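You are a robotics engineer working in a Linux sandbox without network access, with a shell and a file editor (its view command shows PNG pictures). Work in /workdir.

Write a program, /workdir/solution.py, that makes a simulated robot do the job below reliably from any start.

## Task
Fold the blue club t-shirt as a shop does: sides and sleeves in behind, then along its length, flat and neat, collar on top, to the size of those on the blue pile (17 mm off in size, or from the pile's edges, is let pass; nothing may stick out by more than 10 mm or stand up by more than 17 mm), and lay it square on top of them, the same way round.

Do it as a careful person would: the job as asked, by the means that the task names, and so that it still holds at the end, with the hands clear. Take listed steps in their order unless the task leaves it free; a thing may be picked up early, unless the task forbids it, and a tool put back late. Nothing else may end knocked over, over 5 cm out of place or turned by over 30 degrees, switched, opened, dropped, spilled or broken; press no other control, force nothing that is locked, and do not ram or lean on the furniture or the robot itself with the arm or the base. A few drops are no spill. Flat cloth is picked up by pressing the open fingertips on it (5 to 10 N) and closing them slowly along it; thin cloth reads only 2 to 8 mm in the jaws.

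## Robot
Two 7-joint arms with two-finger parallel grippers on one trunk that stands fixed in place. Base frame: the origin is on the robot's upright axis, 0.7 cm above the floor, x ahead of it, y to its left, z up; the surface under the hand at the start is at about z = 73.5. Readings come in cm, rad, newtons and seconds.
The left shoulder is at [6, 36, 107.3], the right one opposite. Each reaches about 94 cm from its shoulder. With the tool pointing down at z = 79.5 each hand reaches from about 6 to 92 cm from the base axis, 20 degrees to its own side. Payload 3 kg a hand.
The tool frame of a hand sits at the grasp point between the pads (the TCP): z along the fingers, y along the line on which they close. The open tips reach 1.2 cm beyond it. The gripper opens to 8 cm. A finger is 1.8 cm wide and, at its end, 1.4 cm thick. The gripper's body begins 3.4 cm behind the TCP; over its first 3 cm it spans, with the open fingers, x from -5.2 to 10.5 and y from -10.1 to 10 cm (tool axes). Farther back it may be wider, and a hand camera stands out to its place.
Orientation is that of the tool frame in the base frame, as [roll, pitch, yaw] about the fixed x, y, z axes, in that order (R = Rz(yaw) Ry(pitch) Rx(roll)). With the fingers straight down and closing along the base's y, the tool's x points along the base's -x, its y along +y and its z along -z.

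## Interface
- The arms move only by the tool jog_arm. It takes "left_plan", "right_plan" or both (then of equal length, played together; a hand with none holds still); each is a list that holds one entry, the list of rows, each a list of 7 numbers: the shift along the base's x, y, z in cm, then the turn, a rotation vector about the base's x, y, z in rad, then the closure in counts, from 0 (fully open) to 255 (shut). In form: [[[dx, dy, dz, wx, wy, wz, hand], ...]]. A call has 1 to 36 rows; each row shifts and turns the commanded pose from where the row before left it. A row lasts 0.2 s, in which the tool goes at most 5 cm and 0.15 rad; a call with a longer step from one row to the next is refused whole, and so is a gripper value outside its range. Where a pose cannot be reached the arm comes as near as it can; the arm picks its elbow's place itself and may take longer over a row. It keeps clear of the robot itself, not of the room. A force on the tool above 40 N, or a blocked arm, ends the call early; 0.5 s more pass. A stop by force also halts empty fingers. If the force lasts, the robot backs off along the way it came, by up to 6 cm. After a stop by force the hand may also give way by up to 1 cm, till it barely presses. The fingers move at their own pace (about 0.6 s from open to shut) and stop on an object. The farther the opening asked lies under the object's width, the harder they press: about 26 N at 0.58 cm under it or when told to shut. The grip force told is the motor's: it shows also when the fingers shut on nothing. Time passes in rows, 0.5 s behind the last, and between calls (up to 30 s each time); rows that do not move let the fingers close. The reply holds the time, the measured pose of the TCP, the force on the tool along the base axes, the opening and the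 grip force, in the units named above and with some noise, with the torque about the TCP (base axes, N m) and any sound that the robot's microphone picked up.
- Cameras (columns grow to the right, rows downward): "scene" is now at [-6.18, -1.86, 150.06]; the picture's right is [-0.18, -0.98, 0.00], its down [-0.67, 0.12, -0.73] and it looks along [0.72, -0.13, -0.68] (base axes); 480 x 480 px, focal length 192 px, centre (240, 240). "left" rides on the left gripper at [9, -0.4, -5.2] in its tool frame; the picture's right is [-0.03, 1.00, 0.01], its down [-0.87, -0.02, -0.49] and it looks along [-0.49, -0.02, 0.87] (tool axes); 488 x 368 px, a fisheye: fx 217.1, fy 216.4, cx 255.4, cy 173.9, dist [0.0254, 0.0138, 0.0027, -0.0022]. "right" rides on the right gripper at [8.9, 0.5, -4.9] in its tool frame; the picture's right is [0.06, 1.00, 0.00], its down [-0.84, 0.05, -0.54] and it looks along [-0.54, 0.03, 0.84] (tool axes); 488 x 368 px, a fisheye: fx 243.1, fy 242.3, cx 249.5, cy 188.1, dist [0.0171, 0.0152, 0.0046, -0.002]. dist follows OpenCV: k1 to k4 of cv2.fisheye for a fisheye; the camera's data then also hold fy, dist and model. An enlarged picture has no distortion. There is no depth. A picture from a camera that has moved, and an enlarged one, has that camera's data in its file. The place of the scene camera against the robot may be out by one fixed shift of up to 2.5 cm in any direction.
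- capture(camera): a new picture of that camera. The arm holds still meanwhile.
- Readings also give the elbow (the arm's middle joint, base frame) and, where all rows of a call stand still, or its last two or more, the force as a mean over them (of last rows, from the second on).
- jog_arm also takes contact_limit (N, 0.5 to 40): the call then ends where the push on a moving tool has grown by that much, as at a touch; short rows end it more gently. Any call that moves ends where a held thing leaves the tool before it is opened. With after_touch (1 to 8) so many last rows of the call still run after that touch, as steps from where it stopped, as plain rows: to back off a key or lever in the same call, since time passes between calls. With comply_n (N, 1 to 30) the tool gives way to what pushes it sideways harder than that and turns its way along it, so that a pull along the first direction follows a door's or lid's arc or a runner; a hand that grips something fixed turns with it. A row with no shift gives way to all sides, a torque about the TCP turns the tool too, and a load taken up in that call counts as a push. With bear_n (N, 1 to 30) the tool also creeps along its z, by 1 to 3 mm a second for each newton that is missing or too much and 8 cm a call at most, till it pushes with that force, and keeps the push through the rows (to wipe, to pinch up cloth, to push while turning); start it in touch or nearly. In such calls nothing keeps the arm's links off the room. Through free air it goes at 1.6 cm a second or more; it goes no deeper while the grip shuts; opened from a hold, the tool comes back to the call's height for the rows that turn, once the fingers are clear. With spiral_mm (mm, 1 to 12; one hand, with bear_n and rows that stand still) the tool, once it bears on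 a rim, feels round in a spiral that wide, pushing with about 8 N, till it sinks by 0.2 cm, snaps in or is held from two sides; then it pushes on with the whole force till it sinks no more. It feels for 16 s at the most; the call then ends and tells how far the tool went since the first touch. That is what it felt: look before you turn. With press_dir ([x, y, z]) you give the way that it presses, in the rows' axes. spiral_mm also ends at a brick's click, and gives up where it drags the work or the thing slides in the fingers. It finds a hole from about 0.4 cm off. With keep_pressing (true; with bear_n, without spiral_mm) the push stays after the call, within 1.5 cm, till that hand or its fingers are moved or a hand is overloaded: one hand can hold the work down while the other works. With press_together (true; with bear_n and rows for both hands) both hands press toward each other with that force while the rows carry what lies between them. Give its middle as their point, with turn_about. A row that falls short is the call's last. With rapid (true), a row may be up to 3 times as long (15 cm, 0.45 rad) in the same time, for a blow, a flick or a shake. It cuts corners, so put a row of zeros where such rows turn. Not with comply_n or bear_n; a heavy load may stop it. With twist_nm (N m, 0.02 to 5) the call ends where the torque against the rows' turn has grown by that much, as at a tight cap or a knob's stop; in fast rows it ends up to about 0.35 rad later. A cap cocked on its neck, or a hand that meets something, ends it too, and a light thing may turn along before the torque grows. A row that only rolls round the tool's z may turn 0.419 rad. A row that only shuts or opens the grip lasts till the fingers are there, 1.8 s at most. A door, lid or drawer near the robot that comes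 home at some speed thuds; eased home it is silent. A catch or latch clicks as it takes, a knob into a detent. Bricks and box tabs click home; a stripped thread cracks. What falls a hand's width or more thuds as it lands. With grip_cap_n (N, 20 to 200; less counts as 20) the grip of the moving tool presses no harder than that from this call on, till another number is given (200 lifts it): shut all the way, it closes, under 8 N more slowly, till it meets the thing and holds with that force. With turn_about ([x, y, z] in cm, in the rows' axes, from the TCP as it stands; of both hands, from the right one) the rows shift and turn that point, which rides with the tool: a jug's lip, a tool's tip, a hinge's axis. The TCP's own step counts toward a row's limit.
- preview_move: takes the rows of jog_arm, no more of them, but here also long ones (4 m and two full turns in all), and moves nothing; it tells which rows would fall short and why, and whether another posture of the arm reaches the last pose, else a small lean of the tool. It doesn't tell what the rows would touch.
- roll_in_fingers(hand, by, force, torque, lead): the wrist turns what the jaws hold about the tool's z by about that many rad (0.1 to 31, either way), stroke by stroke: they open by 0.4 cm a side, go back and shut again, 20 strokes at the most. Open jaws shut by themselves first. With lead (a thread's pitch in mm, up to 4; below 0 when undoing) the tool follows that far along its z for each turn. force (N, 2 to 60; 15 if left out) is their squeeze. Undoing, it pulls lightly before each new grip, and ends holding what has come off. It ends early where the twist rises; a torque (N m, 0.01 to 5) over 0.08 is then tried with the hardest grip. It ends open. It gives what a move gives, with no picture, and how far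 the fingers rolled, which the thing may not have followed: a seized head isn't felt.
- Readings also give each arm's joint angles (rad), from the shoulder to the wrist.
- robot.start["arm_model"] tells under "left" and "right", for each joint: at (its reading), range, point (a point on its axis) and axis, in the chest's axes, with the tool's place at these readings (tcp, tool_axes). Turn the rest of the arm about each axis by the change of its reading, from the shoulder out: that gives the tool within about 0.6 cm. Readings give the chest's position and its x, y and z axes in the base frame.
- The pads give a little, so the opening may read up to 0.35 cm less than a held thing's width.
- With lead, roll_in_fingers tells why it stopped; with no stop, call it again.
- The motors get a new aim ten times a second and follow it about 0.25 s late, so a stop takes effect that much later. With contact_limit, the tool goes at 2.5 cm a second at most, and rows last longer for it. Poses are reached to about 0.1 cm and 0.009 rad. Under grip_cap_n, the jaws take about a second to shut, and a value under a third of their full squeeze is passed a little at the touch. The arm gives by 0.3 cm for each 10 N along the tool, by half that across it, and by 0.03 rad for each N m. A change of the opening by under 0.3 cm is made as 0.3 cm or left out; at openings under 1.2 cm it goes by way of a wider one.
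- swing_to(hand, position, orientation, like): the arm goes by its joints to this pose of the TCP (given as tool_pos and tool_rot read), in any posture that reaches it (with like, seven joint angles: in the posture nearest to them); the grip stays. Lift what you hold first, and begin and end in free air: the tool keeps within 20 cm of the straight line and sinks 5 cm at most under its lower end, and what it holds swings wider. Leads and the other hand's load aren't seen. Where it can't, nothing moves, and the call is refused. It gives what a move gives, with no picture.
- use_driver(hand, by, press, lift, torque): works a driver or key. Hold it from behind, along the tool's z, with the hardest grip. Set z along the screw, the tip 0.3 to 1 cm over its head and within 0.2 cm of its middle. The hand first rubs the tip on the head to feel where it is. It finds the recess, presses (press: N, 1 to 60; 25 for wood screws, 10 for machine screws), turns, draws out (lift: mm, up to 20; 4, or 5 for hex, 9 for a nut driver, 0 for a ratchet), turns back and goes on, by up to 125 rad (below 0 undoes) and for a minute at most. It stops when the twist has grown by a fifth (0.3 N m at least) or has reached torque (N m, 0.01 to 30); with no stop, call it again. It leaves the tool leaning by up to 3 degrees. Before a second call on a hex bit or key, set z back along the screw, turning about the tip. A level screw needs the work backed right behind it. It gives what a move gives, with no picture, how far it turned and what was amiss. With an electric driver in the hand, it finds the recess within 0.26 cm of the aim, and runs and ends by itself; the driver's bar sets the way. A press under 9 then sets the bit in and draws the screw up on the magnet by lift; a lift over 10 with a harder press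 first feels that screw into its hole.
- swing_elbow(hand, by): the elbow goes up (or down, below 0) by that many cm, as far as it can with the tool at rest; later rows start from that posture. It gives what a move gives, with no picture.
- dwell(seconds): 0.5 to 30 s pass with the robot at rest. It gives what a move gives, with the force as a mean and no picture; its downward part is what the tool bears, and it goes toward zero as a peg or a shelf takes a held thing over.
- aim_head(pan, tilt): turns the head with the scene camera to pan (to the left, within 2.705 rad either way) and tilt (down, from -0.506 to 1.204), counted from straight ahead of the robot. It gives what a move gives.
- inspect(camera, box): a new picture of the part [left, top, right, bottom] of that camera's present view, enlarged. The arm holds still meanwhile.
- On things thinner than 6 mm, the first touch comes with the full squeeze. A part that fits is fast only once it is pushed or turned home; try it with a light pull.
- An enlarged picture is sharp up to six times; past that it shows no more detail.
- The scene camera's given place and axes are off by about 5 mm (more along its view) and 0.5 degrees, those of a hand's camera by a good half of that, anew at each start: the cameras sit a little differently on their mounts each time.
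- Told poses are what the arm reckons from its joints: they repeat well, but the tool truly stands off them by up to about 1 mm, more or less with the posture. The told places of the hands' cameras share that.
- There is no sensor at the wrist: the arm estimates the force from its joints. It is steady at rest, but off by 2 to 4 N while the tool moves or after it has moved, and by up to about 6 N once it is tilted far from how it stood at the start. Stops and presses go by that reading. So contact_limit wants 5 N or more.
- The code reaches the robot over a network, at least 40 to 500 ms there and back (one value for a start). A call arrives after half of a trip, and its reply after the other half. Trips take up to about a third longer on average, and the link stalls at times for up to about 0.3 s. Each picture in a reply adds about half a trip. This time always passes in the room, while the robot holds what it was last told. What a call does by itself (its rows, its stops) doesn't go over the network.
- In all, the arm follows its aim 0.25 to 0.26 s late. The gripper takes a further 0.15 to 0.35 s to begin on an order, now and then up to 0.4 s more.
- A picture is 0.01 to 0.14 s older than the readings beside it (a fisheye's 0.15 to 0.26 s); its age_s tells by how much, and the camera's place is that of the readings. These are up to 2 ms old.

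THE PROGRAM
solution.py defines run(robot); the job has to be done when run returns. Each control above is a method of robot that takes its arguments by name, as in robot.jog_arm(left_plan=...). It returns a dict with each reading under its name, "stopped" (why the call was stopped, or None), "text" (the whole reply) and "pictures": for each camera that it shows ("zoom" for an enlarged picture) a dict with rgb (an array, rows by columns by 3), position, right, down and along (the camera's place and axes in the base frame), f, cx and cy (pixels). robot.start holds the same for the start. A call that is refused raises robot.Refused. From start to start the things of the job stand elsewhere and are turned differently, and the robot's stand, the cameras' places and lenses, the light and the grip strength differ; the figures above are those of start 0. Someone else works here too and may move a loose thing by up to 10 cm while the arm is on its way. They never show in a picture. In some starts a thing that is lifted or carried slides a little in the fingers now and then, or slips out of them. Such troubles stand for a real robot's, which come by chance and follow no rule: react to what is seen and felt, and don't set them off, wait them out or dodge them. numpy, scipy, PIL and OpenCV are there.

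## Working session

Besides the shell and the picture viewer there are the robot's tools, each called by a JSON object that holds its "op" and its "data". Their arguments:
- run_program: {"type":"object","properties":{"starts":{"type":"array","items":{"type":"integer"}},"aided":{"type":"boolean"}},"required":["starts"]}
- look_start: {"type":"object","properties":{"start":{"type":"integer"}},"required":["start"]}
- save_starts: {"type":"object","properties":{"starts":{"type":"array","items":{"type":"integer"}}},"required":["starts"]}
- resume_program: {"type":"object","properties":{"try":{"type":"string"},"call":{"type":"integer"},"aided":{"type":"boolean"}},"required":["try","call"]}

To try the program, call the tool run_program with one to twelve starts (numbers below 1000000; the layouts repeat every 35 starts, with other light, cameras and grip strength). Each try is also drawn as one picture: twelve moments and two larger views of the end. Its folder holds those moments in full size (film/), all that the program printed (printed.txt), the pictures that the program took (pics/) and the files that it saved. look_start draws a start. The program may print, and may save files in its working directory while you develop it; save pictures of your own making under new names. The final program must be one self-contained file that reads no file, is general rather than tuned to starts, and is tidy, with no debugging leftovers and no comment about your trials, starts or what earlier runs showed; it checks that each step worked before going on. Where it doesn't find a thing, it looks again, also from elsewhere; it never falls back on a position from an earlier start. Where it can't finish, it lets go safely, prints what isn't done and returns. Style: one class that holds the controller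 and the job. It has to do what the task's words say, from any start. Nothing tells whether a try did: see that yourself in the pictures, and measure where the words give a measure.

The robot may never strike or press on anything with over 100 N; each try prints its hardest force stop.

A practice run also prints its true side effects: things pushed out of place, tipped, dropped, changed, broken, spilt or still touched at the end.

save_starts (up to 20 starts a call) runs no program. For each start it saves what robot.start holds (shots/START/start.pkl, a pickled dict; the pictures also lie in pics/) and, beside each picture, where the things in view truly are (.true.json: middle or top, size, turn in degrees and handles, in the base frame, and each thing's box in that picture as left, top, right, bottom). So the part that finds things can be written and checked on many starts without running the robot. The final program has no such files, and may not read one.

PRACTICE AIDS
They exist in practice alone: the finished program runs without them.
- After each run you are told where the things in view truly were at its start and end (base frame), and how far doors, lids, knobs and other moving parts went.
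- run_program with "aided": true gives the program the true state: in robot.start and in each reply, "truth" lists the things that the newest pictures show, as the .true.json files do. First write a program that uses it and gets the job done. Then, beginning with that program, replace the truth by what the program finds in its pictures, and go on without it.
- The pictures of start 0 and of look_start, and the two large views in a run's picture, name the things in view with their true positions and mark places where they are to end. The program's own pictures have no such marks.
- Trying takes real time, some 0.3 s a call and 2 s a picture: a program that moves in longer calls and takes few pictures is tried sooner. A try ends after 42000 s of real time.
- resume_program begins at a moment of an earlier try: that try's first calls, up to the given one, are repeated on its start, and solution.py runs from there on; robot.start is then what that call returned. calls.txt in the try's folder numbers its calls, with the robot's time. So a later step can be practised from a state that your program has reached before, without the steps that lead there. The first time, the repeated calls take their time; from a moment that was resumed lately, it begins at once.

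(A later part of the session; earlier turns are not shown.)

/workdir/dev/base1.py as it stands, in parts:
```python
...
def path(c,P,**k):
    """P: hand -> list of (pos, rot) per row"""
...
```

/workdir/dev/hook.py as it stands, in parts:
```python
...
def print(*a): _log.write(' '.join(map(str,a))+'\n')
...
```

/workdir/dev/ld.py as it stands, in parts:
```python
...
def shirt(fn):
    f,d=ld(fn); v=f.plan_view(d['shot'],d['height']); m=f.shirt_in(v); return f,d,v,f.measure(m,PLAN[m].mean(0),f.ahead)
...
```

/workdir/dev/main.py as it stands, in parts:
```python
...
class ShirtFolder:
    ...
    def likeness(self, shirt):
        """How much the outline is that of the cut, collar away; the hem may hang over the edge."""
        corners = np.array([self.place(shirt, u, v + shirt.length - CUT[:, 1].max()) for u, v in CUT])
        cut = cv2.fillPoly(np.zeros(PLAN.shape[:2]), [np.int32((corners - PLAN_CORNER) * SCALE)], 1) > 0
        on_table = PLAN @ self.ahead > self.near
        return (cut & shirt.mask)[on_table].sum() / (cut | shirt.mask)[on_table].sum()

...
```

```bash
cd /workdir && cat dev/drop.py && echo ------- && cat dev/hook.py && echo ------ && cat dev/build.sh && cat dev/p.py && cat dev/brief.py && ls -d */ && ls runs 2>/dev/null | tail -20
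```

```text
# practice: let go on purpose, to test the recovery
_pinch=Dev.pinch
def pinch(s,grips,*a,**k):
    _pinch(s,grips,*a,**k)
def label(s):
    s.call('capture',camera='scene'); t=s.truth(); o=[]
    if not t: return
    for h in HANDS:
        d=np.linalg.norm(np.array(t['own_corners']+[t['neck']])-s.tool(h)[0],axis=1); o.append('HhSsN'[d.argmin()]+'%.0f'%d.min() if s.holds(h) else '_')
    print('    holds','-'.join(o)+'/%.0f'%s.span())
_move=Dev.move
def move(s,*w,**k):
    r=_move(s,*w,**k); h=[x for x in HANDS if s.holds(x)]
    if h and min(s.now(x)[2] for x in h)>41.5:
        if len(h)==2: label(s)
        if s.armed:
            s.armed=False; s.drops+=1; who=h if len(h)==1 else [HANDS,['left'],['right']][(s.seed+s.drops)%3]
            print('DROP',who); s.set_opening(who,3.3); s.stand(who); raise RuntimeError('drop')
    return r
Dev.move=move; Dev.armed=False; Dev.drops=0
_sh=Dev.lay_by_shoulders
def sh(s,*a): s.armed=True; return _sh(s,*a)
Dev.lay_by_shoulders=sh
_ly=Dev.lay_hanging_side_out
def ly(s): label(s); return _ly(s)
Dev.lay_hanging_side_out=ly
_sv=Dev.survey
def sv(s): _sv(s); s.seed=int(s.table*1000); s.armed=s.seed%4==0
Dev.survey=sv
-------


# ---- development hook ----
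import time, pickle, traceback
_log=open('log.txt','w',buffering=1)
_arm=open('arm.txt','w',buffering=1)
def print(*a): _log.write(' '.join(map(str,a))+'\n')
np.set_printoptions(precision=1,suppress=True,linewidth=200)
class Stop(BaseException): pass
def _brief(r):
    if isinstance(r,SimpleNamespace) and hasattr(r,'length'):
        return 'c%s a%.1f L%.1f W%.1f'%(r.centre,np.degrees(bearing(r.axis)),r.length,r.width)+(' h%.2f e%s ea%.1f'%(r.height,r.emblem,np.degrees(bearing(r.emblem_axis))) if hasattr(r,'height') else '')
    if isinstance(r,tuple): return ' '.join(_brief(x) for x in r)
    if isinstance(r,(bool,np.bool_,str,float,int)): return str(r)
    return ''
class Dev(ShirtFolder):
    EXTRA=False; REDO=None; LIMIT=1e9; STOP_AT=None; REAL=1e9
    def __init__(s,robot):
        super().__init__(robot); s.n=0; s.t0=time.time(); s.k=0; s.depth=0; s.marks=None
    def call(s,name,**k):
        if s.state.get('t',0)>s.LIMIT or time.time()-s.t0>s.REAL: raise Stop('limit')
        s.n+=1; t=s.state.get('t',0)
        if name=='swing_to': print('      swing',s.n,k['hand'],np.array(s.state[k['hand']+'_joint angles']))
        r=super().call(name,**k)
        for l in r['text'].split('\n'):
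            if not l.startswith(('t:','left_','right_','chest','head','taken','left joints','right joints','stops so far','hardest press','every row')) and 'of its own' not in l and 'as was asked' not in l: print('      >',s.n,name,l.replace('out of reach, approached as far as the arm can','').replace('; another posture of the arm reaches the last pose','')[:130])
        if name in('jog_arm','swing_to'):
            c=99 if s.mat is None else np.array(s.state['right_elbow'][:2])@left_of(s.ahead)-s.mat+100
            _arm.write('%d %s t%.1f wall %.0f '%(s.n,name[:5],s.state['t'],c)+' | '.join('%s e%s q%s'%(s.now(h),np.array(s.state[h+'_elbow']).round(),np.array(s.state[h+'_joint angles'])) for h in HANDS)+'\n')
            if c<11: print('      ! elbow to wall %.0f'%c,s.n)
        return r
    def truth(s):
        for t in s.state.get('truth',[]):
            if t['name'].startswith('blue club'): return t
    def picture(s,cam):
        s.shot=super().picture(cam); s.shot['name']=cam; return s.shot
    def keep(s,tag,height=0.4,centre=None):
        s.k+=1; sh={k:v for k,v in s.shot.items()}
        s.kept=dict(tag=tag,shot=sh,table=s.table,height=height,centre=centre,truth=s.state.get('truth'),pinch=[],n=s.n,
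                    ctx={k:getattr(s,k) for k in ('ahead','near','mat','origin','shirt_at','camera_shift')},pile=s.slim(s.pile),hands={h:s.now(h) for h in HANDS})
        s.kept['shot']['blueness']=sh['blueness'].astype(np.float16); s.flush()
    def slim(s,p): return None if p is None else {k:v for k,v in vars(p).items() if k!='mask'}
    def flush(s): pickle.dump(s.kept,open('v%02d_%s.pkl'%(s.k,s.kept['tag']),'wb'))
    def look_at_shirt(s,height=FLAT):
        v,p=super().look_at_shirt(height); s.keep('shirt',height,s.shirt_at); t=s.truth()
        print('    look',s.n,_brief(p),'area %.0f'%(p.mask.sum()/25),'flat/sl',int(s.body_is_flat(p)),'%.3f %.3f off %.1f'%(s.sleeve_reach(p,1),s.sleeve_reach(p,-1),s.offset(p)),'open',t and t['lies_open'],'top %.1f'%(t['top_z']-s.table) if t else '')
        return v,p
    def look_at_pile(s):
        super().look_at_pile(); s.keep('pile',s.pile.height-.7,s.pile.centre); print('    pile',s.n,_brief(s.pile))
    def follow_pile(s):
        e=s.pile.emblem; s.EXTRA and s.zoom(s.now('right')[:2],18); super().follow_pile(); s.keep('over',s.pile.height,s.pile.centre); f=s.emblem_near(s.shot,s.pile.height,e); t=s.truth()
        print('    over: emblem moved',f and f[0]-e,'hang',t and (s.tool('right')[0][2]-np.array([t['neck']]+t['own_corners'][:2])[:,2]))
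    def look_at_stack(s):
        r=super().look_at_stack(); p=s.pile
        print('    stack',s.n,*[n+'%+.1f%+.1f'%tuple(e.overhangs) for n,e in zip('LRFC',r.edges)],'p%.1f bulge %.1f'%(max(e.pulls.max() for e in r.edges),r.bulge))
        return r
    def recognise(s,p):
        f=super().recognise(p); print('    fit %.2f axis %.0f crease %d hem %d sleeves %d'%(f.match,np.degrees(bearing(f.axis)),f.crease,len(f.hem),len(f.sleeves))); return f
    def press(s,grips,*a,**k):
        s.kept['pinch']+=[g for g in grips.values()]; s.flush(); super().press(grips,*a,**k)
    def release(s,hands,*a,**k):
        if s.pile and len(hands)==1 and np.linalg.norm(s.now('right')[:2]-s.pile.centre)<11 and s.closure['right']==255: print('    rel',uv(s.pile,s.now('right')),'w',s.state['right_gripper_width'])
        s.lastw={h:s.state[h+'_gripper_width'] for h in HANDS}; super().release(hands,*a,**k)
    def plan_view(s,shot,height=FLAT):
        s.lastview=super().plan_view(shot,height)
        if height==0.8: s.keep('trail',0.8,s.spot(16,0))
        return s.lastview
    def pinch(s,grips,opening,view=None,**k):
        t=s.state['t']
        try: super().pinch(grips,opening,view,**k)
        except RuntimeError: print('    MISS',getattr(s,'lastw','')); raise
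        finally:
            m=''
            if view is not None:
                a=s.lastview.seen&(np.linalg.norm(PLAN-next(iter(grips.values()))[:2],axis=2)<6); m='diff %.2f'%np.mean(s.lastview.cloth[a]!=view.cloth[a])
            print('    pinch',s.n,m,*['%s %s lean%.2f F%.0f w%.2f'%(h[0],s.now(h)[:3],np.linalg.norm(s.now(h)[4:]),s.state[h+'_force'][2],s.state[h+'_gripper_width']) for h in grips],'dt %.1f'%(s.state['t']-t))
    def survey(s):
        super().survey(); s.keep('pile',s.pile.height-.7,s.pile.centre)
        print('    table %.2f yaw %.1f near %.1f mat %.1f origin %s pile %s'%(s.table,np.degrees(bearing(s.ahead)),s.near,s.mat,s.origin,_brief(s.pile)))
    def zoom(s,xy,h=2,R=17):
        c=s.call('capture',camera='scene')['pictures']['scene']; d=np.r_[xy,s.table+h]-c['position']; z=d@c['along']
        u,v=c['cx']+c['f']*(d@c['right'])/z,c['cy']+c['f']*(d@c['down'])/z; r=c['f']*R/z
        s.call('inspect',camera='scene',box=[int(u-r),int(v-r),int(u+r),int(v+r)])
    def top(s,tag):
        s.call('capture',camera='right'); t=s.truth(); print('    top',tag,s.n,t and '%.1f'%(t['top_z']-s.table),t and (np.array(t['own_corners'])[:,2]-s.table))
    def hm(s,tag):
        shots=[]
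        for dx,dy in((0,-3),(0,9),(8,3)):
            c=s.picture_from_above(s.pile.centre+[dx,0],22,dy); shots.append({k:v for k,v in c.items() if k not in('blueness','brightness','gripper')})
        s.nh=getattr(s,'nh',0)+1; pickle.dump(shots,open('hm_%02d_%s.pkl'%(s.nh,tag),'wb')); t=s.truth()
        if t: print('    hm',tag,s.n,'top %.1f'%(t['top_z']-s.table),'neck',uv(s.pile,t['neck']),'hem',uv(s.pile,t['own_corners'][:2])[:,1],'foldc',np.sort(uv(s.pile,t['corners'])[:,1])[:2])
    def relief(s,centre,*a):
        shots=[]; inner=s.picture
        def pic(c): shots.append(inner(c)); return shots[-1]
        s.picture=pic
        try: r=super().relief(centre,*(a or (0,11)))
        finally: del s.picture
        s.nh=getattr(s,'nh',0)+1; H=r[1]; t=s.truth(); m=H[H!=0]
        pickle.dump([{k:v for k,v in c.items() if k not in('blueness','brightness')} for c in shots],open('hm_%02d_%s.pkl'%(s.nh,getattr(s,'tag','')),'wb'))
        pl=[x['top_z']-s.table for x in s.state.get('truth',[]) if 't-shirt' in x['name'] and x is not t]
        print('    relief',s.nh,getattr(s,'tag',''),'n%d mid %.1f med %.1f max %.1f'%(s.n,s.height_at(H,centre),np.median(m),m.max()),end_truth(s,t) if s.pile and t else np.array(pl))
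        return r
    def final_zoom(s):
        s.zoom(s.pile.centre,5)
        for t in s.state.get('truth',[]):
            if 't-shirt' in t['name']: print('    truth',{k:v for k,v in t.items() if k not in('box','name')})
def end_truth(s,t): return 'top %.1f neck %s hem %s foldc %s'%(t['top_z']-s.table,uv(s.pile,t['neck']),uv(s.pile,t['own_corners'][:2]).mean(0),np.sort(uv(s.pile,t['corners'])[:,1])[:2])
def _stage(name):
    inner=getattr(Dev,name)
    def f(s,*a,**k):
        print('%s n%d t%.0f real%.0f'%(name,s.n,s.state.get('t',0),time.time()-s.t0),*[x for x in a if isinstance(x,(str,float)) or type(x)==int and x>0])
        if name==s.STOP_AT: raise Stop(name)
        if name=='square_up' and s.EXTRA: s.tag='laid'; s.relief(s.pile.centre); s.tag=''
        try: r=inner(s,*a,**k)
        finally:
            if name=='square_up': s.keep('stack',s.pile.height+1.7,s.pile.centre)
        if name=='square_up' and s.REDO and s.REDO(s): s.REDO=None; raise RuntimeError('forced redo')
        if _brief(r): print('    ->',_brief(r))
        return r
    setattr(Dev,name,f)
for _n in 'survey pick draw_out lay_hanging_side_out lay_away lay_toward draw_taut slide tug flip lay_by_shoulders fold_side fold_length carry_to_pile tweak square_up take_off_pile let_go'.split():
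    if hasattr(Dev,_n): _stage(_n)
def go(d,f):
    try: f()
    except Stop as e: print('STOP',e)
    except Exception: print(traceback.format_exc())
    print('end n%d t%.0f real%.0f'%(d.n,d.state.get('t',0),time.time()-d.t0)); d.LIMIT=d.REAL=1e9
    if d.pile is not None: d.final_zoom()
def run(robot):
    d=Dev(robot); go(d,d.run)
def uv(p,x): x=np.asarray(x)[...,:2]-p.foot; return np.stack([x@left_of(p.axis),x@p.axis],-1)
------
cd /workdir; cat dev/main.py dev/hook.py > solution.py; echo "$1" >> solution.py; python3 -c "import ast;ast.parse(open('solution.py').read())"
import re
s=open('dev/main.py').read()
def rep(a,b,n=1):
    global s
    assert s.count(a)>=1,a
    s=s.replace(a,b) if n==0 else s.replace(a,b,n)
def between(a,b,new):
    global s
    i=s.index(a); j=s.index(b,i); s=s[:i]+new+s[j:]
def save(): open('dev/main.py','w').write(s)
# compact one-paragraph logs of the last (or given) batch
import sys,glob,re
n=sys.argv[1] if len(sys.argv)>1 else sorted(glob.glob('runs/*'))[-1][5:8]
ab=dict(survey='',pick='P',draw_out='D',lay_hanging_side_out='Ly',lay_by_hem='HEM',lay_away='AW',lay_toward='TO',DROP='**DROP**',lay_by_shoulders='SH',slide='s',tug='TUG',tweak='tw',flip='FLIP',fold_side='FS',fold_length='FL',carry_to_pile='C',touch_stack='',pat_flat='pat',square_up='SQ',take_off_pile='OFF',let_go='go')
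for r in sorted(glob.glob('runs/%s_*'%n),key=lambda r:int(r.split('start')[1])):
    o=[]
    for l in open(r+'/log.txt'):
        w=l.split()
        if not w: continue
        if w[0] in ab: o.append(ab[w[0]]+('' if w[0]=='pat_flat' else ('' if w[-1].startswith('real') else 'L') if w[0]=='slide' else ''))
        elif w[0]=='look':
            L=float(re.search(r' L(\S+)',l)[1]); W=float(re.search(r' W(\S+)',l)[1]); m=re.search(r'flat/sl (\d) 0(\S{3})\S* 0(\S{3})',l)
            if L>33 and W>27 and m: o.append('(%s %s%s %.0f)'%(*m.groups(),L))
        elif w[0]=='pinch' and o and o[-1]=='C': o.append(w[-3])
        elif w[0]=='stack': o.append('{'+re.sub(r' \(side.*?\)| at.*|kew|ulge','',' '.join(w[3:]))+'}')
        elif w[0]=='relief' and 'top' in w: o.append('cal'+w[w.index('mid')+1] if float(w[w.index('mid')+1])<2.5 else re.sub(r'\s+',' ',l[l.index('max'):]))
        elif w[0]=='holds': o.append(w[1])
        elif w[0]=='table': o.append(re.search(r' h\S+',l)[0])
        elif w[0]=='>' and 'changed by as much' not in l: o.append('>%s:%s'%(w[1],' '.join(w[3:])[:130]))
        elif w[0]=='!': o.append('!wall'+w[4])
        elif w[0] in('Spreading','Trying','Not','The','STOP') or 'Error' in w[0]: o.append('<'+l.strip().split(': ')[-1]+'>')
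        elif w[0] in('end','NARROWER'): o.append(' '.join(w[1:]))
    print(r.split('start')[1]+':',' '.join(x for x in o if x))
dev/
pics/
runs/
shots/
start0/
050_start120
050_start121
050_start122
050_start123
050_start124
050_start125
050_start126
050_start127
050_start128
050_start129
051_start122
052_start122
053_start0
053_start12
053_start17
053_start18
053_start2
053_start25
053_start3
053_start7
```

```bash
cd /workdir && python3 dev/brief.py 053 2>&1 | cut -c1-1500 | head -80
```

```text
0:  h4.10 P D S3-s3/39 Ly AW h1-H2/27 (0 .67.62 41) SH TO S12-s8/27 **DROP** <drop.> D h8-s9/39 Ly AW H2-s2/36 (0 .43.39 41) TO h1-S1/39 P D h1-N6/44 Ly AW H2-s8/37 (0 .45.40 38) TO h0-S2/39 (0 .75.64 45) P D >209:right hand : row 15 (row 15: the arm would meet the other arm; short by 1.5 cm and 0.105 rad) <a pose was out of reach.> D >212:right hand : row 3 (row 3: the arm would meet the other arm; short by 1.6 cm and 0.105 rad) <a pose was out of reach.> D >215:right hand : row 3 (row 3: the arm would meet the other arm; short by 1.9 cm and 0.14 rad) <a pose was out of reach.> D >218:right hand : row 3 (row 3: the arm would meet the other arm; short by 1.9 cm and 0.14 rad) <a pose was out of reach.> D >221:right hand : row 3 (row 3: the arm would meet the other arm; short by 1.9 cm and 0.14 rad) <a pose was out of reach.> D >224:right hand : row 3 (row 3: the arm would meet the other arm; short by 1.9 cm and 0.14 rad) <a pose was out of reach.> D >227:right hand : row 3 (row 3: the arm would meet the other arm; short by 1.8 cm and 0.122 rad) <a pose was out of reach.> D >230:right hand : row 3 (row 3: the arm would meet the other arm; short by 1.9 cm and 0.122 rad) <a pose was out of reach.> D >233:right hand : row 3 (row 3: the arm would meet the other arm; short by 1.9 cm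 and 0.122 rad) <a pose was out of reach.> D >236:right hand : row 3 (row 3: the arm would meet the other arm; short by 1.8 cm and 0.122 rad) <a pose was out of reach.> D >239:right hand : row 3 (row 3: t
2:  h3.80 P D **DROP** <drop.> >47:stopped in row 5 (left hand): the arm was blocked (arm near the other arm); the commanded pose is now the measured one >48:right hand : row 1 (row 1: the arm would meet the other arm; short by 0.6 cm and 0.017 rad) <a pose was out of reach.> P D >63:left hand : row 9 (row 9: joint 1 at its end (1 is at the shoulder); short by 0.7 cm and 0.017 rad) <a pose was out of reach.> D >66:left hand : row 3 (row 3: joint 1 at its end (1 is at the shoulder); short by 3.8 cm and 0.122 rad) <a pose was out of reach.> D >69:left hand : row 3 (row 3: joint 1 at its end (1 is at the shoulder); short by 3.8 cm and 0.122 rad) <a pose was out of reach.> D >72:left hand : row 3 (row 3: joint 1 at its end (1 is at the shoulder); short by 3.8 cm and 0.122 rad) <a pose was out of reach.> D >75:left hand : row 3 (row 3: joint 1 at its end (1 is at the shoulder); short by 3.8 cm and 0.122 rad) <a pose was out of reach.> D >78:left hand : row 3 (row 3: joint 1 at its end (1 is at the shoulder); short by 3.7 cm and 0.122 rad) <a pose was out of reach.> D >81:left hand : row 3 (row 3: joint 1 at its end (1 is at the shoulder); short by 3.7 cm and 0.122 rad) <a pose was out of reach.> D >84:left hand : row 3 (row 3: joint 1 at its end (1 is at the shoulder); short by 3.7 cm and 0.122 rad) <a pose was out of reach.> D >87:left hand : row 3 (row 3: joint 1 at its end (1 is at the shoulder); short by 3.7 cm and 0.122 rad) <a pose was out of reach.> D >90:left hand : row 3 
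3:  h3.40 P D S2-s4/40 Ly AW h2-H4/26 (0 .53.49 42) SH TO S12-s11/27 **DROP** <drop.> P D s3-S2/35 Ly AW H3-h3/28 (0 .45.61 42) FLIP AW h2-H2/26 (0 .53.52 36) AW h3-H2/26 (0 .53.51 38) AW h1-H2/26 (0 .55.50 38) AW h2-H4/25 (0 .56.56 36) P D S3-s1/39 Ly AW h2-H2/27 (1 .52.53 43) SH TO S11-s12/27 **DROP** <drop.> D H1-N13/36 Ly AW h3-H3/28 (0 .56.46 43) SH TO S6-N11/25 **DROP** <drop.> D <STOP limit> n323 t754 real5407
7:  h3.60 P D S2-s3/39 Ly AW h2-H2/28 (0 .58.57 43) SH TO S10-s9/27 **DROP** <drop.> D h2-s11/40 Ly AW S3-N7/22 P D S2-H1/43 Ly S2-s2/41 Ly >155:stopped in row 6 (left hand): the held thing left the tool; the commanded pose is now the measured one <the cloth slipped out of the fingers.> D h4-s2/37 Ly h4-s2/39 Ly <the pinch caught no cloth.> h3-s2/38 Ly S2-s1/38 Ly AW h2-H1/29 (1 .51.54 44) SH TO S13-s11/27 **DROP** <drop.> D S12-H2/41 Ly AW S2-h3/36 (0 .35.35 41) S1-s2/45 Ly (0 .73.69 35) AW h1-H1/29 (1 .52.55 44) SH TO <STOP limit> n349 t727 real5419
12:  h3.40 P D **DROP** <drop.> P D N1-H10/34 Ly AW S2-h7/38 (0 .40.46 37) >96:left hand would fall short: row 5, 6 (row 5: the arm would meet the other arm; short by 1.1 cm and 0.0 rad) S2-s2/44 Ly (0 .73.65 34) AW h2-H2/27 (1 .56.54 44) SH TO S11-s11/27 **DROP** <drop.> D h1-s12/38 Ly H1-s3/33 Ly (0 .71.49 40) S2-s4/30 Ly (0 .54.56 36) AW h2-H3/24 (0 .54.55 44) SH TO S12-s10/27 **DROP** <drop.> D >228:stopped in row 1 (right hand): the force on the tool passed its limit at 40 N (the readings are from after the stop); the commande S12-H1/43 Ly AW S4-h1/32 (0 .39.44 37) >260:left hand would fall short: row 6 (row 6: joint 1, 2 at its end (1 is at the shoulder); short by 0.4 cm and 0.0 rad) TO s2-H2/38 AW H1-h1/28 (0 .65.60 38) AW H2-h2/26 (0 .51.52 38) FLIP AW h1-H2/25 <STOP limit> n338 t723 real5463
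17:  h3.00 P D S2-s2/38 Ly AW h2-H3/28 (0 .65.60 41) SH TO S10-s11/27 **DROP** <drop.> D S10-s2/34 Ly (0 .59.58 37) AW h1-H2/28 (1 .58.62 43) SH TO S10-s11/27 **DROP** <drop.> P D S1-s3/37 Ly AW h1-H1/27 (0 .68.49 42) SH TO S12-s11/27 **DROP** <drop.> D h1-s12/41 Ly AW h2-H2/27 (1 .66.57 42) SH TO S11-s10/27 **DROP** <drop.> D S11-H1/42 Ly AW N5-s1/21 (0 .44.70 44) S1-s1/43 Ly AW h1-H2/28 (1 .59.59 43) SH TO S11-s12/27 **DROP** <drop.> P D <STOP limit> n336 t758 real5427
18:  h3.00 P D **DROP** <drop.> P D N2-h4/32 Ly AW S1-H2/44 TO N5-s1/21 (0 .27.62 42) AW s8-H2/29 TO S1-h1/36 (0 .58.63 46) S0-s2/44 Ly P D S3-s7/37 Ly AW h2-H3/28 (1 .53.62 44) SH TO S11-s12/27 **DROP** <drop.> P D >242:right hand : row 6 (row 6: the arm would meet the other arm; short by 1.6 cm and 0.105 rad) <a pose was out of reach.> D >245:right hand : row 3 (row 3: the arm would meet the other arm; short by 2.1 cm and 0.14 rad) <a pose was out of reach.> D >248:right hand : row 3 (row 3: the arm would meet the other arm; short by 2.1 cm and 0.14 rad) <a pose was out of reach.> D >251:right hand : row 3 (row 3: the arm would meet the other arm; short by 1.8 cm and 0.122 rad) <a pose was out of reach.> D >254:right hand : row 3 (row 3: the arm would meet the other arm; short by 2.2 cm and 0.14 rad) <a pose was out of reach.> D >257:right hand : row 8 (row 8: the arm would meet the other arm; short by 0.4 cm and 0.035 rad) <a pose was out of reach.> D >260:right hand : row 3 (row 3: the arm would meet the other arm; short by 2.0 cm and 0.122 rad) <a pose was out of reach.> D >263:right hand : row 3 (row 3: the arm would meet the other arm; short by 2.0 cm and 0.122 rad) <a pose was out of reach.> D >266:right hand : row 3 (row 3: the arm would meet the other arm; short by 2.0 cm and 0.122 rad) <a pose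 was out of reach.> D >269:right hand : row 3 (row 3: the arm would meet the other arm; short by 2.0 cm and 0.122 rad) <a pose was out of reach.> D >272:right hand : row 3 (ro
25:  h3.70 P D **DROP** <drop.> P D go <no trailing corner was seen.> P D go <no trailing corner was seen.> P D h2-s1/41 Ly S2-s2/39 Ly AW h2-H2/27 (0 .47.59 37) SH TO S10-s13/28 **DROP** <drop.> D S10-H5/42 Ly <the pinch caught no cloth.> <the pinch caught no cloth.> P D S1-H7/38 Ly AW S2-s2/33 <the shirt was not found.> <the shirt was not found.> <the shirt was not found.> <the shirt was not found.> <the shirt was not found.> <the shirt was not found.> <the shirt was not found.> <the shirt was not found.> <the shirt was not found.> <the shirt was not found.> <the shirt was not found.> <the shirt was not found.> <the shirt was not found.> <the shirt was not found.> <the shirt was not found.> <the shirt was not found.> <the shirt was not found.> <the shirt was not found.> <the shirt was not found.> <the shirt was not found.> <the shirt was not found.> <the shirt was not found.> <the shirt was not found.> <the shirt was not found.> <the shirt was not found.> <the shirt was not found.> <the shirt could not be spread out.> go OFF max 4.0 top -68.1 neck [ 9.5 -26.8] hem [ -1. -33.1] foldc [-43.8 -43.3]  <the shirt was not found.> <the shirt was not found.> <the shirt was not found.> <the shirt was not found.> <the shirt was not found.> <the shirt was not found.> <the shirt was not found.> <the shirt was not found.> <the shirt was not found.> <the shirt was not found.> <the shirt was not found.> <the shirt was not found.> <the shirt was not found.> <the shirt was not found.> <the 
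```

```bash
cd /workdir; sed -n 1,40p runs/053_start2/log.txt | cut -c1-200; grep -E '^(4[0-9]|5[0-9]|6[0-3]) ' runs/053_start2/arm.txt | cut -c1-260
```

```text
survey n0 t0 real0
    relief 1  n25 mid 3.8 med 3.8 max 4.5 [3.9 1.9]
    table 73.30 yaw 12.5 near 46.5 mat 16.0 origin [50.  -3.7] pile c[ 83.8 -38.4] a-15.6 L21.9 W18.3 h3.80 e[ 82.6 -37.2] ea-15.6
    look 31 c[74.  -7.2] a13.0 L18.5 W21.8 area 355 flat/sl 0 0.513 0.563 off -8.4 open 0.24 top 7.2
pick n31 t43 real29 right
    pinch 38 diff 0.10 r [ 83.  -16.7   1.3] lean0.06 F3 w0.32 dt 8.6
draw_out n38 t53 real64 right
DROP ['right']
Spreading goes on after a setback: drop.
      > 47 jog_arm stopped in row 5 (left hand): the arm was blocked (arm near the other arm); the commanded pose is now the measured one
      > 48 jog_arm right hand : row 1 (row 1: the arm would meet the other arm; short by 0.6 cm and 0.017 rad)
Spreading goes on after a setback: a pose was out of reach.
      swing 52 left [ 1.6 -0.2 -1.6  2.2 -0.2  1.  -1.2]
    look 54 c[65.4 13.6] a6.9 L19.0 W12.2 area 233 flat/sl 0 0.426 0.362 off 11.6 open 0.17 top 11.4
pick n54 t77 real181 left
    pinch 62 diff 0.07 l [73.1 14.6  1.5] lean0.00 F7 w0.72 dt 10.1
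draw_out n62 t92 real274 left
      > 63 jog_arm left hand : row 9 (row 9: joint 1 at its end (1 is at the shoulder); short by 0.7 cm and 0.017 rad)
Spreading goes on after a setback: a pose was out of reach.
draw_out n65 t97 real366 left
      > 66 jog_arm left hand : row 3 (row 3: joint 1 at its end (1 is at the shoulder); short by 3.8 cm and 0.122 rad)
Spreading goes on after a setback: a pose was out of reach.
draw_out n68 t100 real404 left
      > 69 jog_arm left hand : row 3 (row 3: joint 1 at its end (1 is at the shoulder); short by 3.8 cm and 0.122 rad)
Spreading goes on after a setback: a pose was out of reach.
draw_out n71 t103 real451 left
      > 72 jog_arm left hand : row 3 (row 3: joint 1 at its end (1 is at the shoulder); short by 3.8 cm and 0.122 rad)
Spreading goes on after a setback: a pose was out of reach.
draw_out n74 t106 real504 left
      > 75 jog_arm left hand : row 3 (row 3: joint 1 at its end (1 is at the shoulder); short by 3.8 cm and 0.122 rad)
Spreading goes on after a setback: a pose was out of reach.
draw_out n77 t109 real554 left
      > 78 jog_arm left hand : row 3 (row 3: joint 1 at its end (1 is at the shoulder); short by 3.7 cm and 0.122 rad)
Spreading goes on after a setback: a pose was out of reach.
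draw_out n80 t112 real601 left
      > 81 jog_arm left hand : row 3 (row 3: joint 1 at its end (1 is at the shoulder); short by 3.7 cm and 0.122 rad)
Spreading goes on after a setback: a pose was out of reach.
draw_out n83 t115 real667 left
      > 84 jog_arm left hand : row 3 (row 3: joint 1 at its end (1 is at the shoulder); short by 3.7 cm and 0.122 rad)
Spreading goes on after a setback: a pose was out of reach.
40 jog_a t57.9 wall 58 [59.4 35.3 30.  -1.4  0.   0. ] e[ 14.  36. 139.] q[ 0.1  0.  -0.1  2.2  0.   1.  -1.3] | [63.1 11.4 53.9  1.8  0.2  0.2] e[ 25. -22. 130.] q[ 0.6  0.6  0.2  0.8 -0.1  1.5 -1.1]
41 jog_a t59.3 wall 58 [59.4 35.3 30.  -1.4  0.   0. ] e[ 14.  36. 139.] q[ 0.1  0.  -0.1  2.2 -0.   1.  -1.3] | [63.1 11.4 53.9  1.8  0.2  0.2] e[ 25. -22. 130.] q[ 0.6  0.6  0.2  0.8 -0.1  1.5 -1.1]
42 jog_a t60.3 wall 57 [59.5 35.3 38.5 -1.4  0.   0. ] e[ 12.  36. 139.] q[ 0.1 -0.1 -0.1  2.  -0.   1.2 -1.3] | [63.1 11.4 62.4  1.8  0.4  0.3] e[ 23. -23. 132.] q[ 0.6  0.5  0.2  0.8 -0.1  1.3 -1.1]
43 jog_a t61.9 wall 52 [59.4 35.3 34.3 -1.4  0.   0. ] e[ 13.  36. 139.] q[ 0.1 -0.  -0.1  2.1 -0.   1.1 -1.3] | [64.1  2.3 51.7  2.4  0.4  0.1] e[ 19. -28. 137.] q[ 0.4  0.2  0.2  1.5 -0.2  1.1 -1.7]
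44 jog_a t63.5 wall 51 [59.4 35.3 30.  -1.4  0.   0. ] e[ 14.  36. 139.] q[ 0.1  0.  -0.1  2.2 -0.   1.  -1.3] | [65.3 -6.7 41.   2.9  0.4 -0.1] e[ 18. -30. 137.] q[ 0.3  0.1  0.2  1.8 -0.4  0.9 -2.2]
47 jog_a t69.1 wall 54 [59.4 35.6 30.  -1.4  0.   0. ] e[ 14.  36. 139.] q[ 0.   0.  -0.   2.2 -0.   1.  -1.3] | [56.4  9.6 41.1  3.2  0.4  0. ] e[ 18. -27. 136.] q[ 0.5  0.2  0.3  1.7 -0.4  1.  -2.2]
48 jog_a t71.0 wall 55 [59.4 35.  30.  -1.4  0.   0. ] e[ 14.  36. 139.] q[ 0.   0.  -0.   2.2 -0.   1.  -1.3] | [54.7 12.7 41.   3.3  0.4  0.1] e[ 18. -26. 136.] q[ 0.5  0.2  0.4  1.7 -0.4  1.  -2.2]
49 jog_a t71.8 wall 55 [59.4 35.  30.  -1.4  0.   0. ] e[ 14.  36. 139.] q[ 0.   0.  -0.   2.2 -0.   1.  -1.3] | [54.7 12.7 41.   3.3  0.4  0.1] e[ 18. -26. 136.] q[ 0.5  0.2  0.4  1.7 -0.4  1.  -2.2]
50 jog_a t73.0 wall 55 [59.4 35.  38.5 -1.4  0.   0. ] e[ 12.  36. 139.] q[ 0.  -0.1 -0.   2.  -0.   1.2 -1.3] | [54.8 12.7 49.5  3.3  0.4  0.1] e[ 18. -26. 136.] q[ 0.5  0.2  0.4  1.5 -0.4  1.2 -2.3]
51 jog_a t75.8 wall 55 [59.5 35.2 30.  -1.4 -0.  -0. ] e[ 15.  42. 138.] q[ 1.6 -0.2 -1.6  2.2 -0.2  1.  -1.2] | [54.2 13.7 41.   3.3  0.4  0.1] e[ 18. -26. 136.] q[ 0.5  0.3  0.4  1.7 -0.4  1.  -2.2]
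55 jog_a t79.3 wall 49 [59.5 35.3 30.  -1.4  0.   0. ] e[ 15.  42. 138.] q[ 1.6 -0.2 -1.6  2.2 -0.2  1.  -1.2] | [ 57.  -12.4  35.4   2.5   0.2   0. ] e[ 12. -33. 139.] q[ 0.2 -0.1  0.2  2.2 -0.1  0.9 -2.1]
56 jog_a t81.8 wall 45 [59.5 35.3 30.  -1.4  0.   0. ] e[ 15.  42. 138.] q[ 1.6 -0.2 -1.6  2.2 -0.2  1.  -1.2] | [ 59.9 -38.2  30.    1.8   0.   -0. ] e[ 15. -36. 139.] q[ 0.   0.  -0.   2.2 -0.   1.  -1.8]
57 jog_a t84.8 wall 45 [73.1 14.6 11.  -2.9 -0.   0. ] e[ 36.  42. 118.] q[ 2.7 -1.1 -2.2  1.5 -1.   1.1 -2.1] | [ 59.8 -38.3  30.    1.8   0.   -0. ] e[ 15. -36. 139.] q[ 0.   0.  -0.   2.2 -0.   1.  -1.8]
60 jog_a t87.9 wall 45 [73.  14.6  2.2 -2.9 -0.   0. ] e[ 38.  41. 113.] q[ 2.8 -1.2 -2.2  1.4 -1.1  1.  -2.1] | [ 59.9 -38.2  30.    1.8   0.   -0. ] e[ 15. -36. 139.] q[ 0.   0.  -0.   2.2 -0.   1.  -1.8]
61 jog_a t89.5 wall 45 [73.1 14.6  1.5 -2.9  0.  -0. ] e[ 38.  41. 112.] q[ 2.8 -1.3 -2.2  1.4 -1.1  1.  -2.1] | [ 59.8 -38.2  30.    1.8   0.   -0. ] e[ 15. -36. 139.] q[ 0.   0.  -0.   2.2 -0.   1.  -1.8]
62 jog_a t91.9 wall 45 [73.1 14.6  1.5 -2.9 -0.   0. ] e[ 38.  41. 112.] q[ 2.8 -1.3 -2.2  1.4 -1.1  1.  -2.1] | [ 59.8 -38.3  30.    1.8   0.   -0. ] e[ 15. -36. 139.] q[ 0.   0.  -0.   2.2 -0.   1.  -1.8]
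63 jog_a t95.2 wall 45 [71.   4.  32.1 -2.3  0.   0. ] e[ 37.  36. 118.] q[ 2.9 -1.2 -1.6  1.2 -1.2  1.7 -1.4] | [ 59.8 -38.5  30.    1.8  -0.   -0. ] e[ 15. -36. 139.] q[ 0.   0.  -0.1  2.2 -0.   1.  -1.8]
```

```bash
cd /workdir && cat > /tmp/pk.py <<'E'
import glob,re,numpy as np
for r in sorted(glob.glob('runs/04[5-9]_*')+glob.glob('runs/05[03]_*')):
    try: L=open(r+'/log.txt').read().split('\n')
    except: continue
    t=[l for l in L if l.strip().startswith('table')]
    if not t: continue
    yaw=np.radians(float(re.search(r'yaw (\S+)',t[0])[1])); o=np.array(re.search(r'origin \[(.*?)\]',t[0])[1].split(),float)
    out=[]
    for i,l in enumerate(L):
        if l.startswith('pick'):
            for m in L[i+1:i+8]:
                k=re.search(r'pinch.* ([lr]) \[(.*?)\]',m)
                if k:
                    p=np.array(k[2].split(),float)[:2]-o; out.append('%s(%.0f,%.0f)'%(k[1],p@[np.cos(yaw),np.sin(yaw)],p@[-np.sin(yaw),np.cos(yaw)])); break
    print(r[5:],*out,end=' | ')
E
python3 /tmp/pk.py
```

```text
046_start36 r(35,-14) | 046_start37 r(30,-20) | 046_start39 r(24,-16) | 046_start40 r(25,-16) | 046_start43 r(28,-15) | 046_start45 r(36,-11) l(33,21) r(37,-20) r(36,-18) l(21,18) r(20,-7) | 046_start55 r(21,-14) | 046_start57 r(20,3) | 046_start60 r(32,-14) | 046_start61 r(26,-20) | 046_start65 r(32,-17) | 046_start68 r(27,-3) | 047_start40 | 047_start57 | 047_start60 | 047_start65 | 048_start71 r(34,-14) | 048_start72 r(29,-20) | 048_start73 r(19,-15) | 048_start74 r(24,-15) | 048_start75 r(24,-16) | 048_start76 r(34,-14) | 048_start77 r(33,-19) | 048_start79 r(24,-15) | 048_start80 r(35,-12) | 048_start81 r(25,-18) | 048_start87 r(20,0) | 048_start92 r(20,4) | 049_start101 r(37,-7) | 049_start103 r(27,-3) | 049_start104 r(31,-8) | 049_start106 r(34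,-15) | 049_start111 r(34,-14) | 049_start115 r(33,-12) | 049_start82 r(25,-17) | 049_start89 r(19,-11) l(33,14) | 049_start90 r(21,-14) | 049_start93 r(22,-13) | 050_start120 r(26,-22) | 050_start121 r(22,-18) | 050_start122 r(20,0) | 050_start123 r(32,-11) l(2,-10) r(19,17) r(36,-22) l(3,11) r(18,5) l(16,11) r(20,1) l(34,14) r(17,13) l(18,-3) l(33,23) l(34,23) | 050_start124 r(20,-10) l(23,1) l(34,18) r(33,19) r(37,-20) l(34,19) l(34,22) l(33,24) l(33,24) l(34,24) l(34,24) l(34,24) l(33,25) l(34,24) l(35,25) | 050_start125 r(22,-15) l(26,2) r(25,12) | 050_start126 r(28,-22) | 050_start127 r(21,4) | 050_start128 r(22,-14) | 050_start129 r(31,-3) | 053_start0 r(30,-18) l(41,16) r(15,24) l(37,6) | 053_start12 r(25,-18) l(26,11) | 053_start17 r(19,-0) r(8,-13) r(5,-9) | 053_start18 r(32,-12) l(25,9) l(36,21) r(6,20) r(19,-13) | 053_start2 r(29,-20) l(27,13) | 053_start25 r(31,-14) l(9,18) r(21,12) l(25,4) r(33,-19) | 053_start3 r(19,-15) l(7,-15) r(24,-20) | 053_start7 r(33,-19) r(45,1) | 
```

```bash
cd /workdir && cat dev/ld.py; cat > /tmp/lk.py <<'E'
import sys,glob; sys.path.insert(0,'dev')
from ld import *
for r in ('3','12','7','18','0','25','17'):
    o=[]
    for f in sorted(glob.glob('runs/053_start%s/v*_shirt.pkl'%r)):
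        try:
            x=shirt(f)
        except Exception as e: continue
        d,p=x[0],x[-1]
        if p.mask.sum()/25>750: o.append('%s:%.2f/L%.0f'%(f.split('/')[-1][1:3],d.likeness(p),p.length))
    print(r,*o)
E
python3 /tmp/lk.py
```

```text
import sys,pickle,glob; sys.path.insert(0,'/workdir/dev')
from main import *; from mont import mont; from view import render
np.set_printoptions(precision=1,suppress=True,linewidth=200)
class _R:
    start={}
def ld(fn):
    d=pickle.load(open(fn,'rb')); d['shot']['blueness']=d['shot']['blueness'].astype(np.float32)
    f=ShirtFolder(_R); f.table=d['table']; vars(f).update(d['ctx']); f.pile=SimpleNamespace(**d['pile'])
    T=[t for t in d['truth'] or [] if t['name'].startswith('blue club')]; d['T']=T[0] if T else None
    return f,d
def shirt(fn):
    f,d=ld(fn); v=f.plan_view(d['shot'],d['height']); m=f.shirt_in(v); return f,d,v,f.measure(m,PLAN[m].mean(0),f.ahead)
def uv(p,x): x=np.asarray(x)[...,:2]-p.foot; return np.stack([x@left_of(p.axis),x@p.axis],-1)
3 04:0.64/L32 05:0.89/L42 08:0.51/L30 09:0.90/L42 10:0.70/L36 11:0.77/L38 12:0.78/L38 13:0.72/L36 15:0.56/L29 16:0.92/L43 18:0.45/L31 19:0.82/L43
12 06:0.71/L37 07:0.70/L34 08:0.95/L44 11:0.67/L40 12:0.66/L36 13:0.91/L43 16:0.66/L37 17:0.65/L32 18:0.81/L38 19:0.83/L38
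7 04:0.61/L31 05:0.92/L43 08:0.69/L46 10:0.49/L26 12:0.46/L30 13:0.44/L31 14:0.44/L31 15:0.45/L28 16:0.60/L30 17:0.93/L44 20:0.65/L41 21:0.76/L35 22:0.94/L44
18 06:0.49/L25 07:0.75/L42 08:0.59/L31 09:0.67/L46 10:0.54/L29 12:0.47/L26 13:0.95/L43
0 04:0.61/L30 05:0.96/L41 07:0.41/L29 08:0.72/L41 09:0.70/L46 12:0.74/L38 13:0.74/L45 17:0.69/L28 18:0.84/L43
25 09:0.48/L27 10:0.45/L24 11:0.92/L37
17 04:0.52/L27 05:0.91/L41 07:0.75/L37 08:0.94/L43 11:0.58/L28 12:0.90/L42 14:0.43/L26 15:0.92/L42 18:0.71/L44 19:0.59/L32 20:0.94/L43
```

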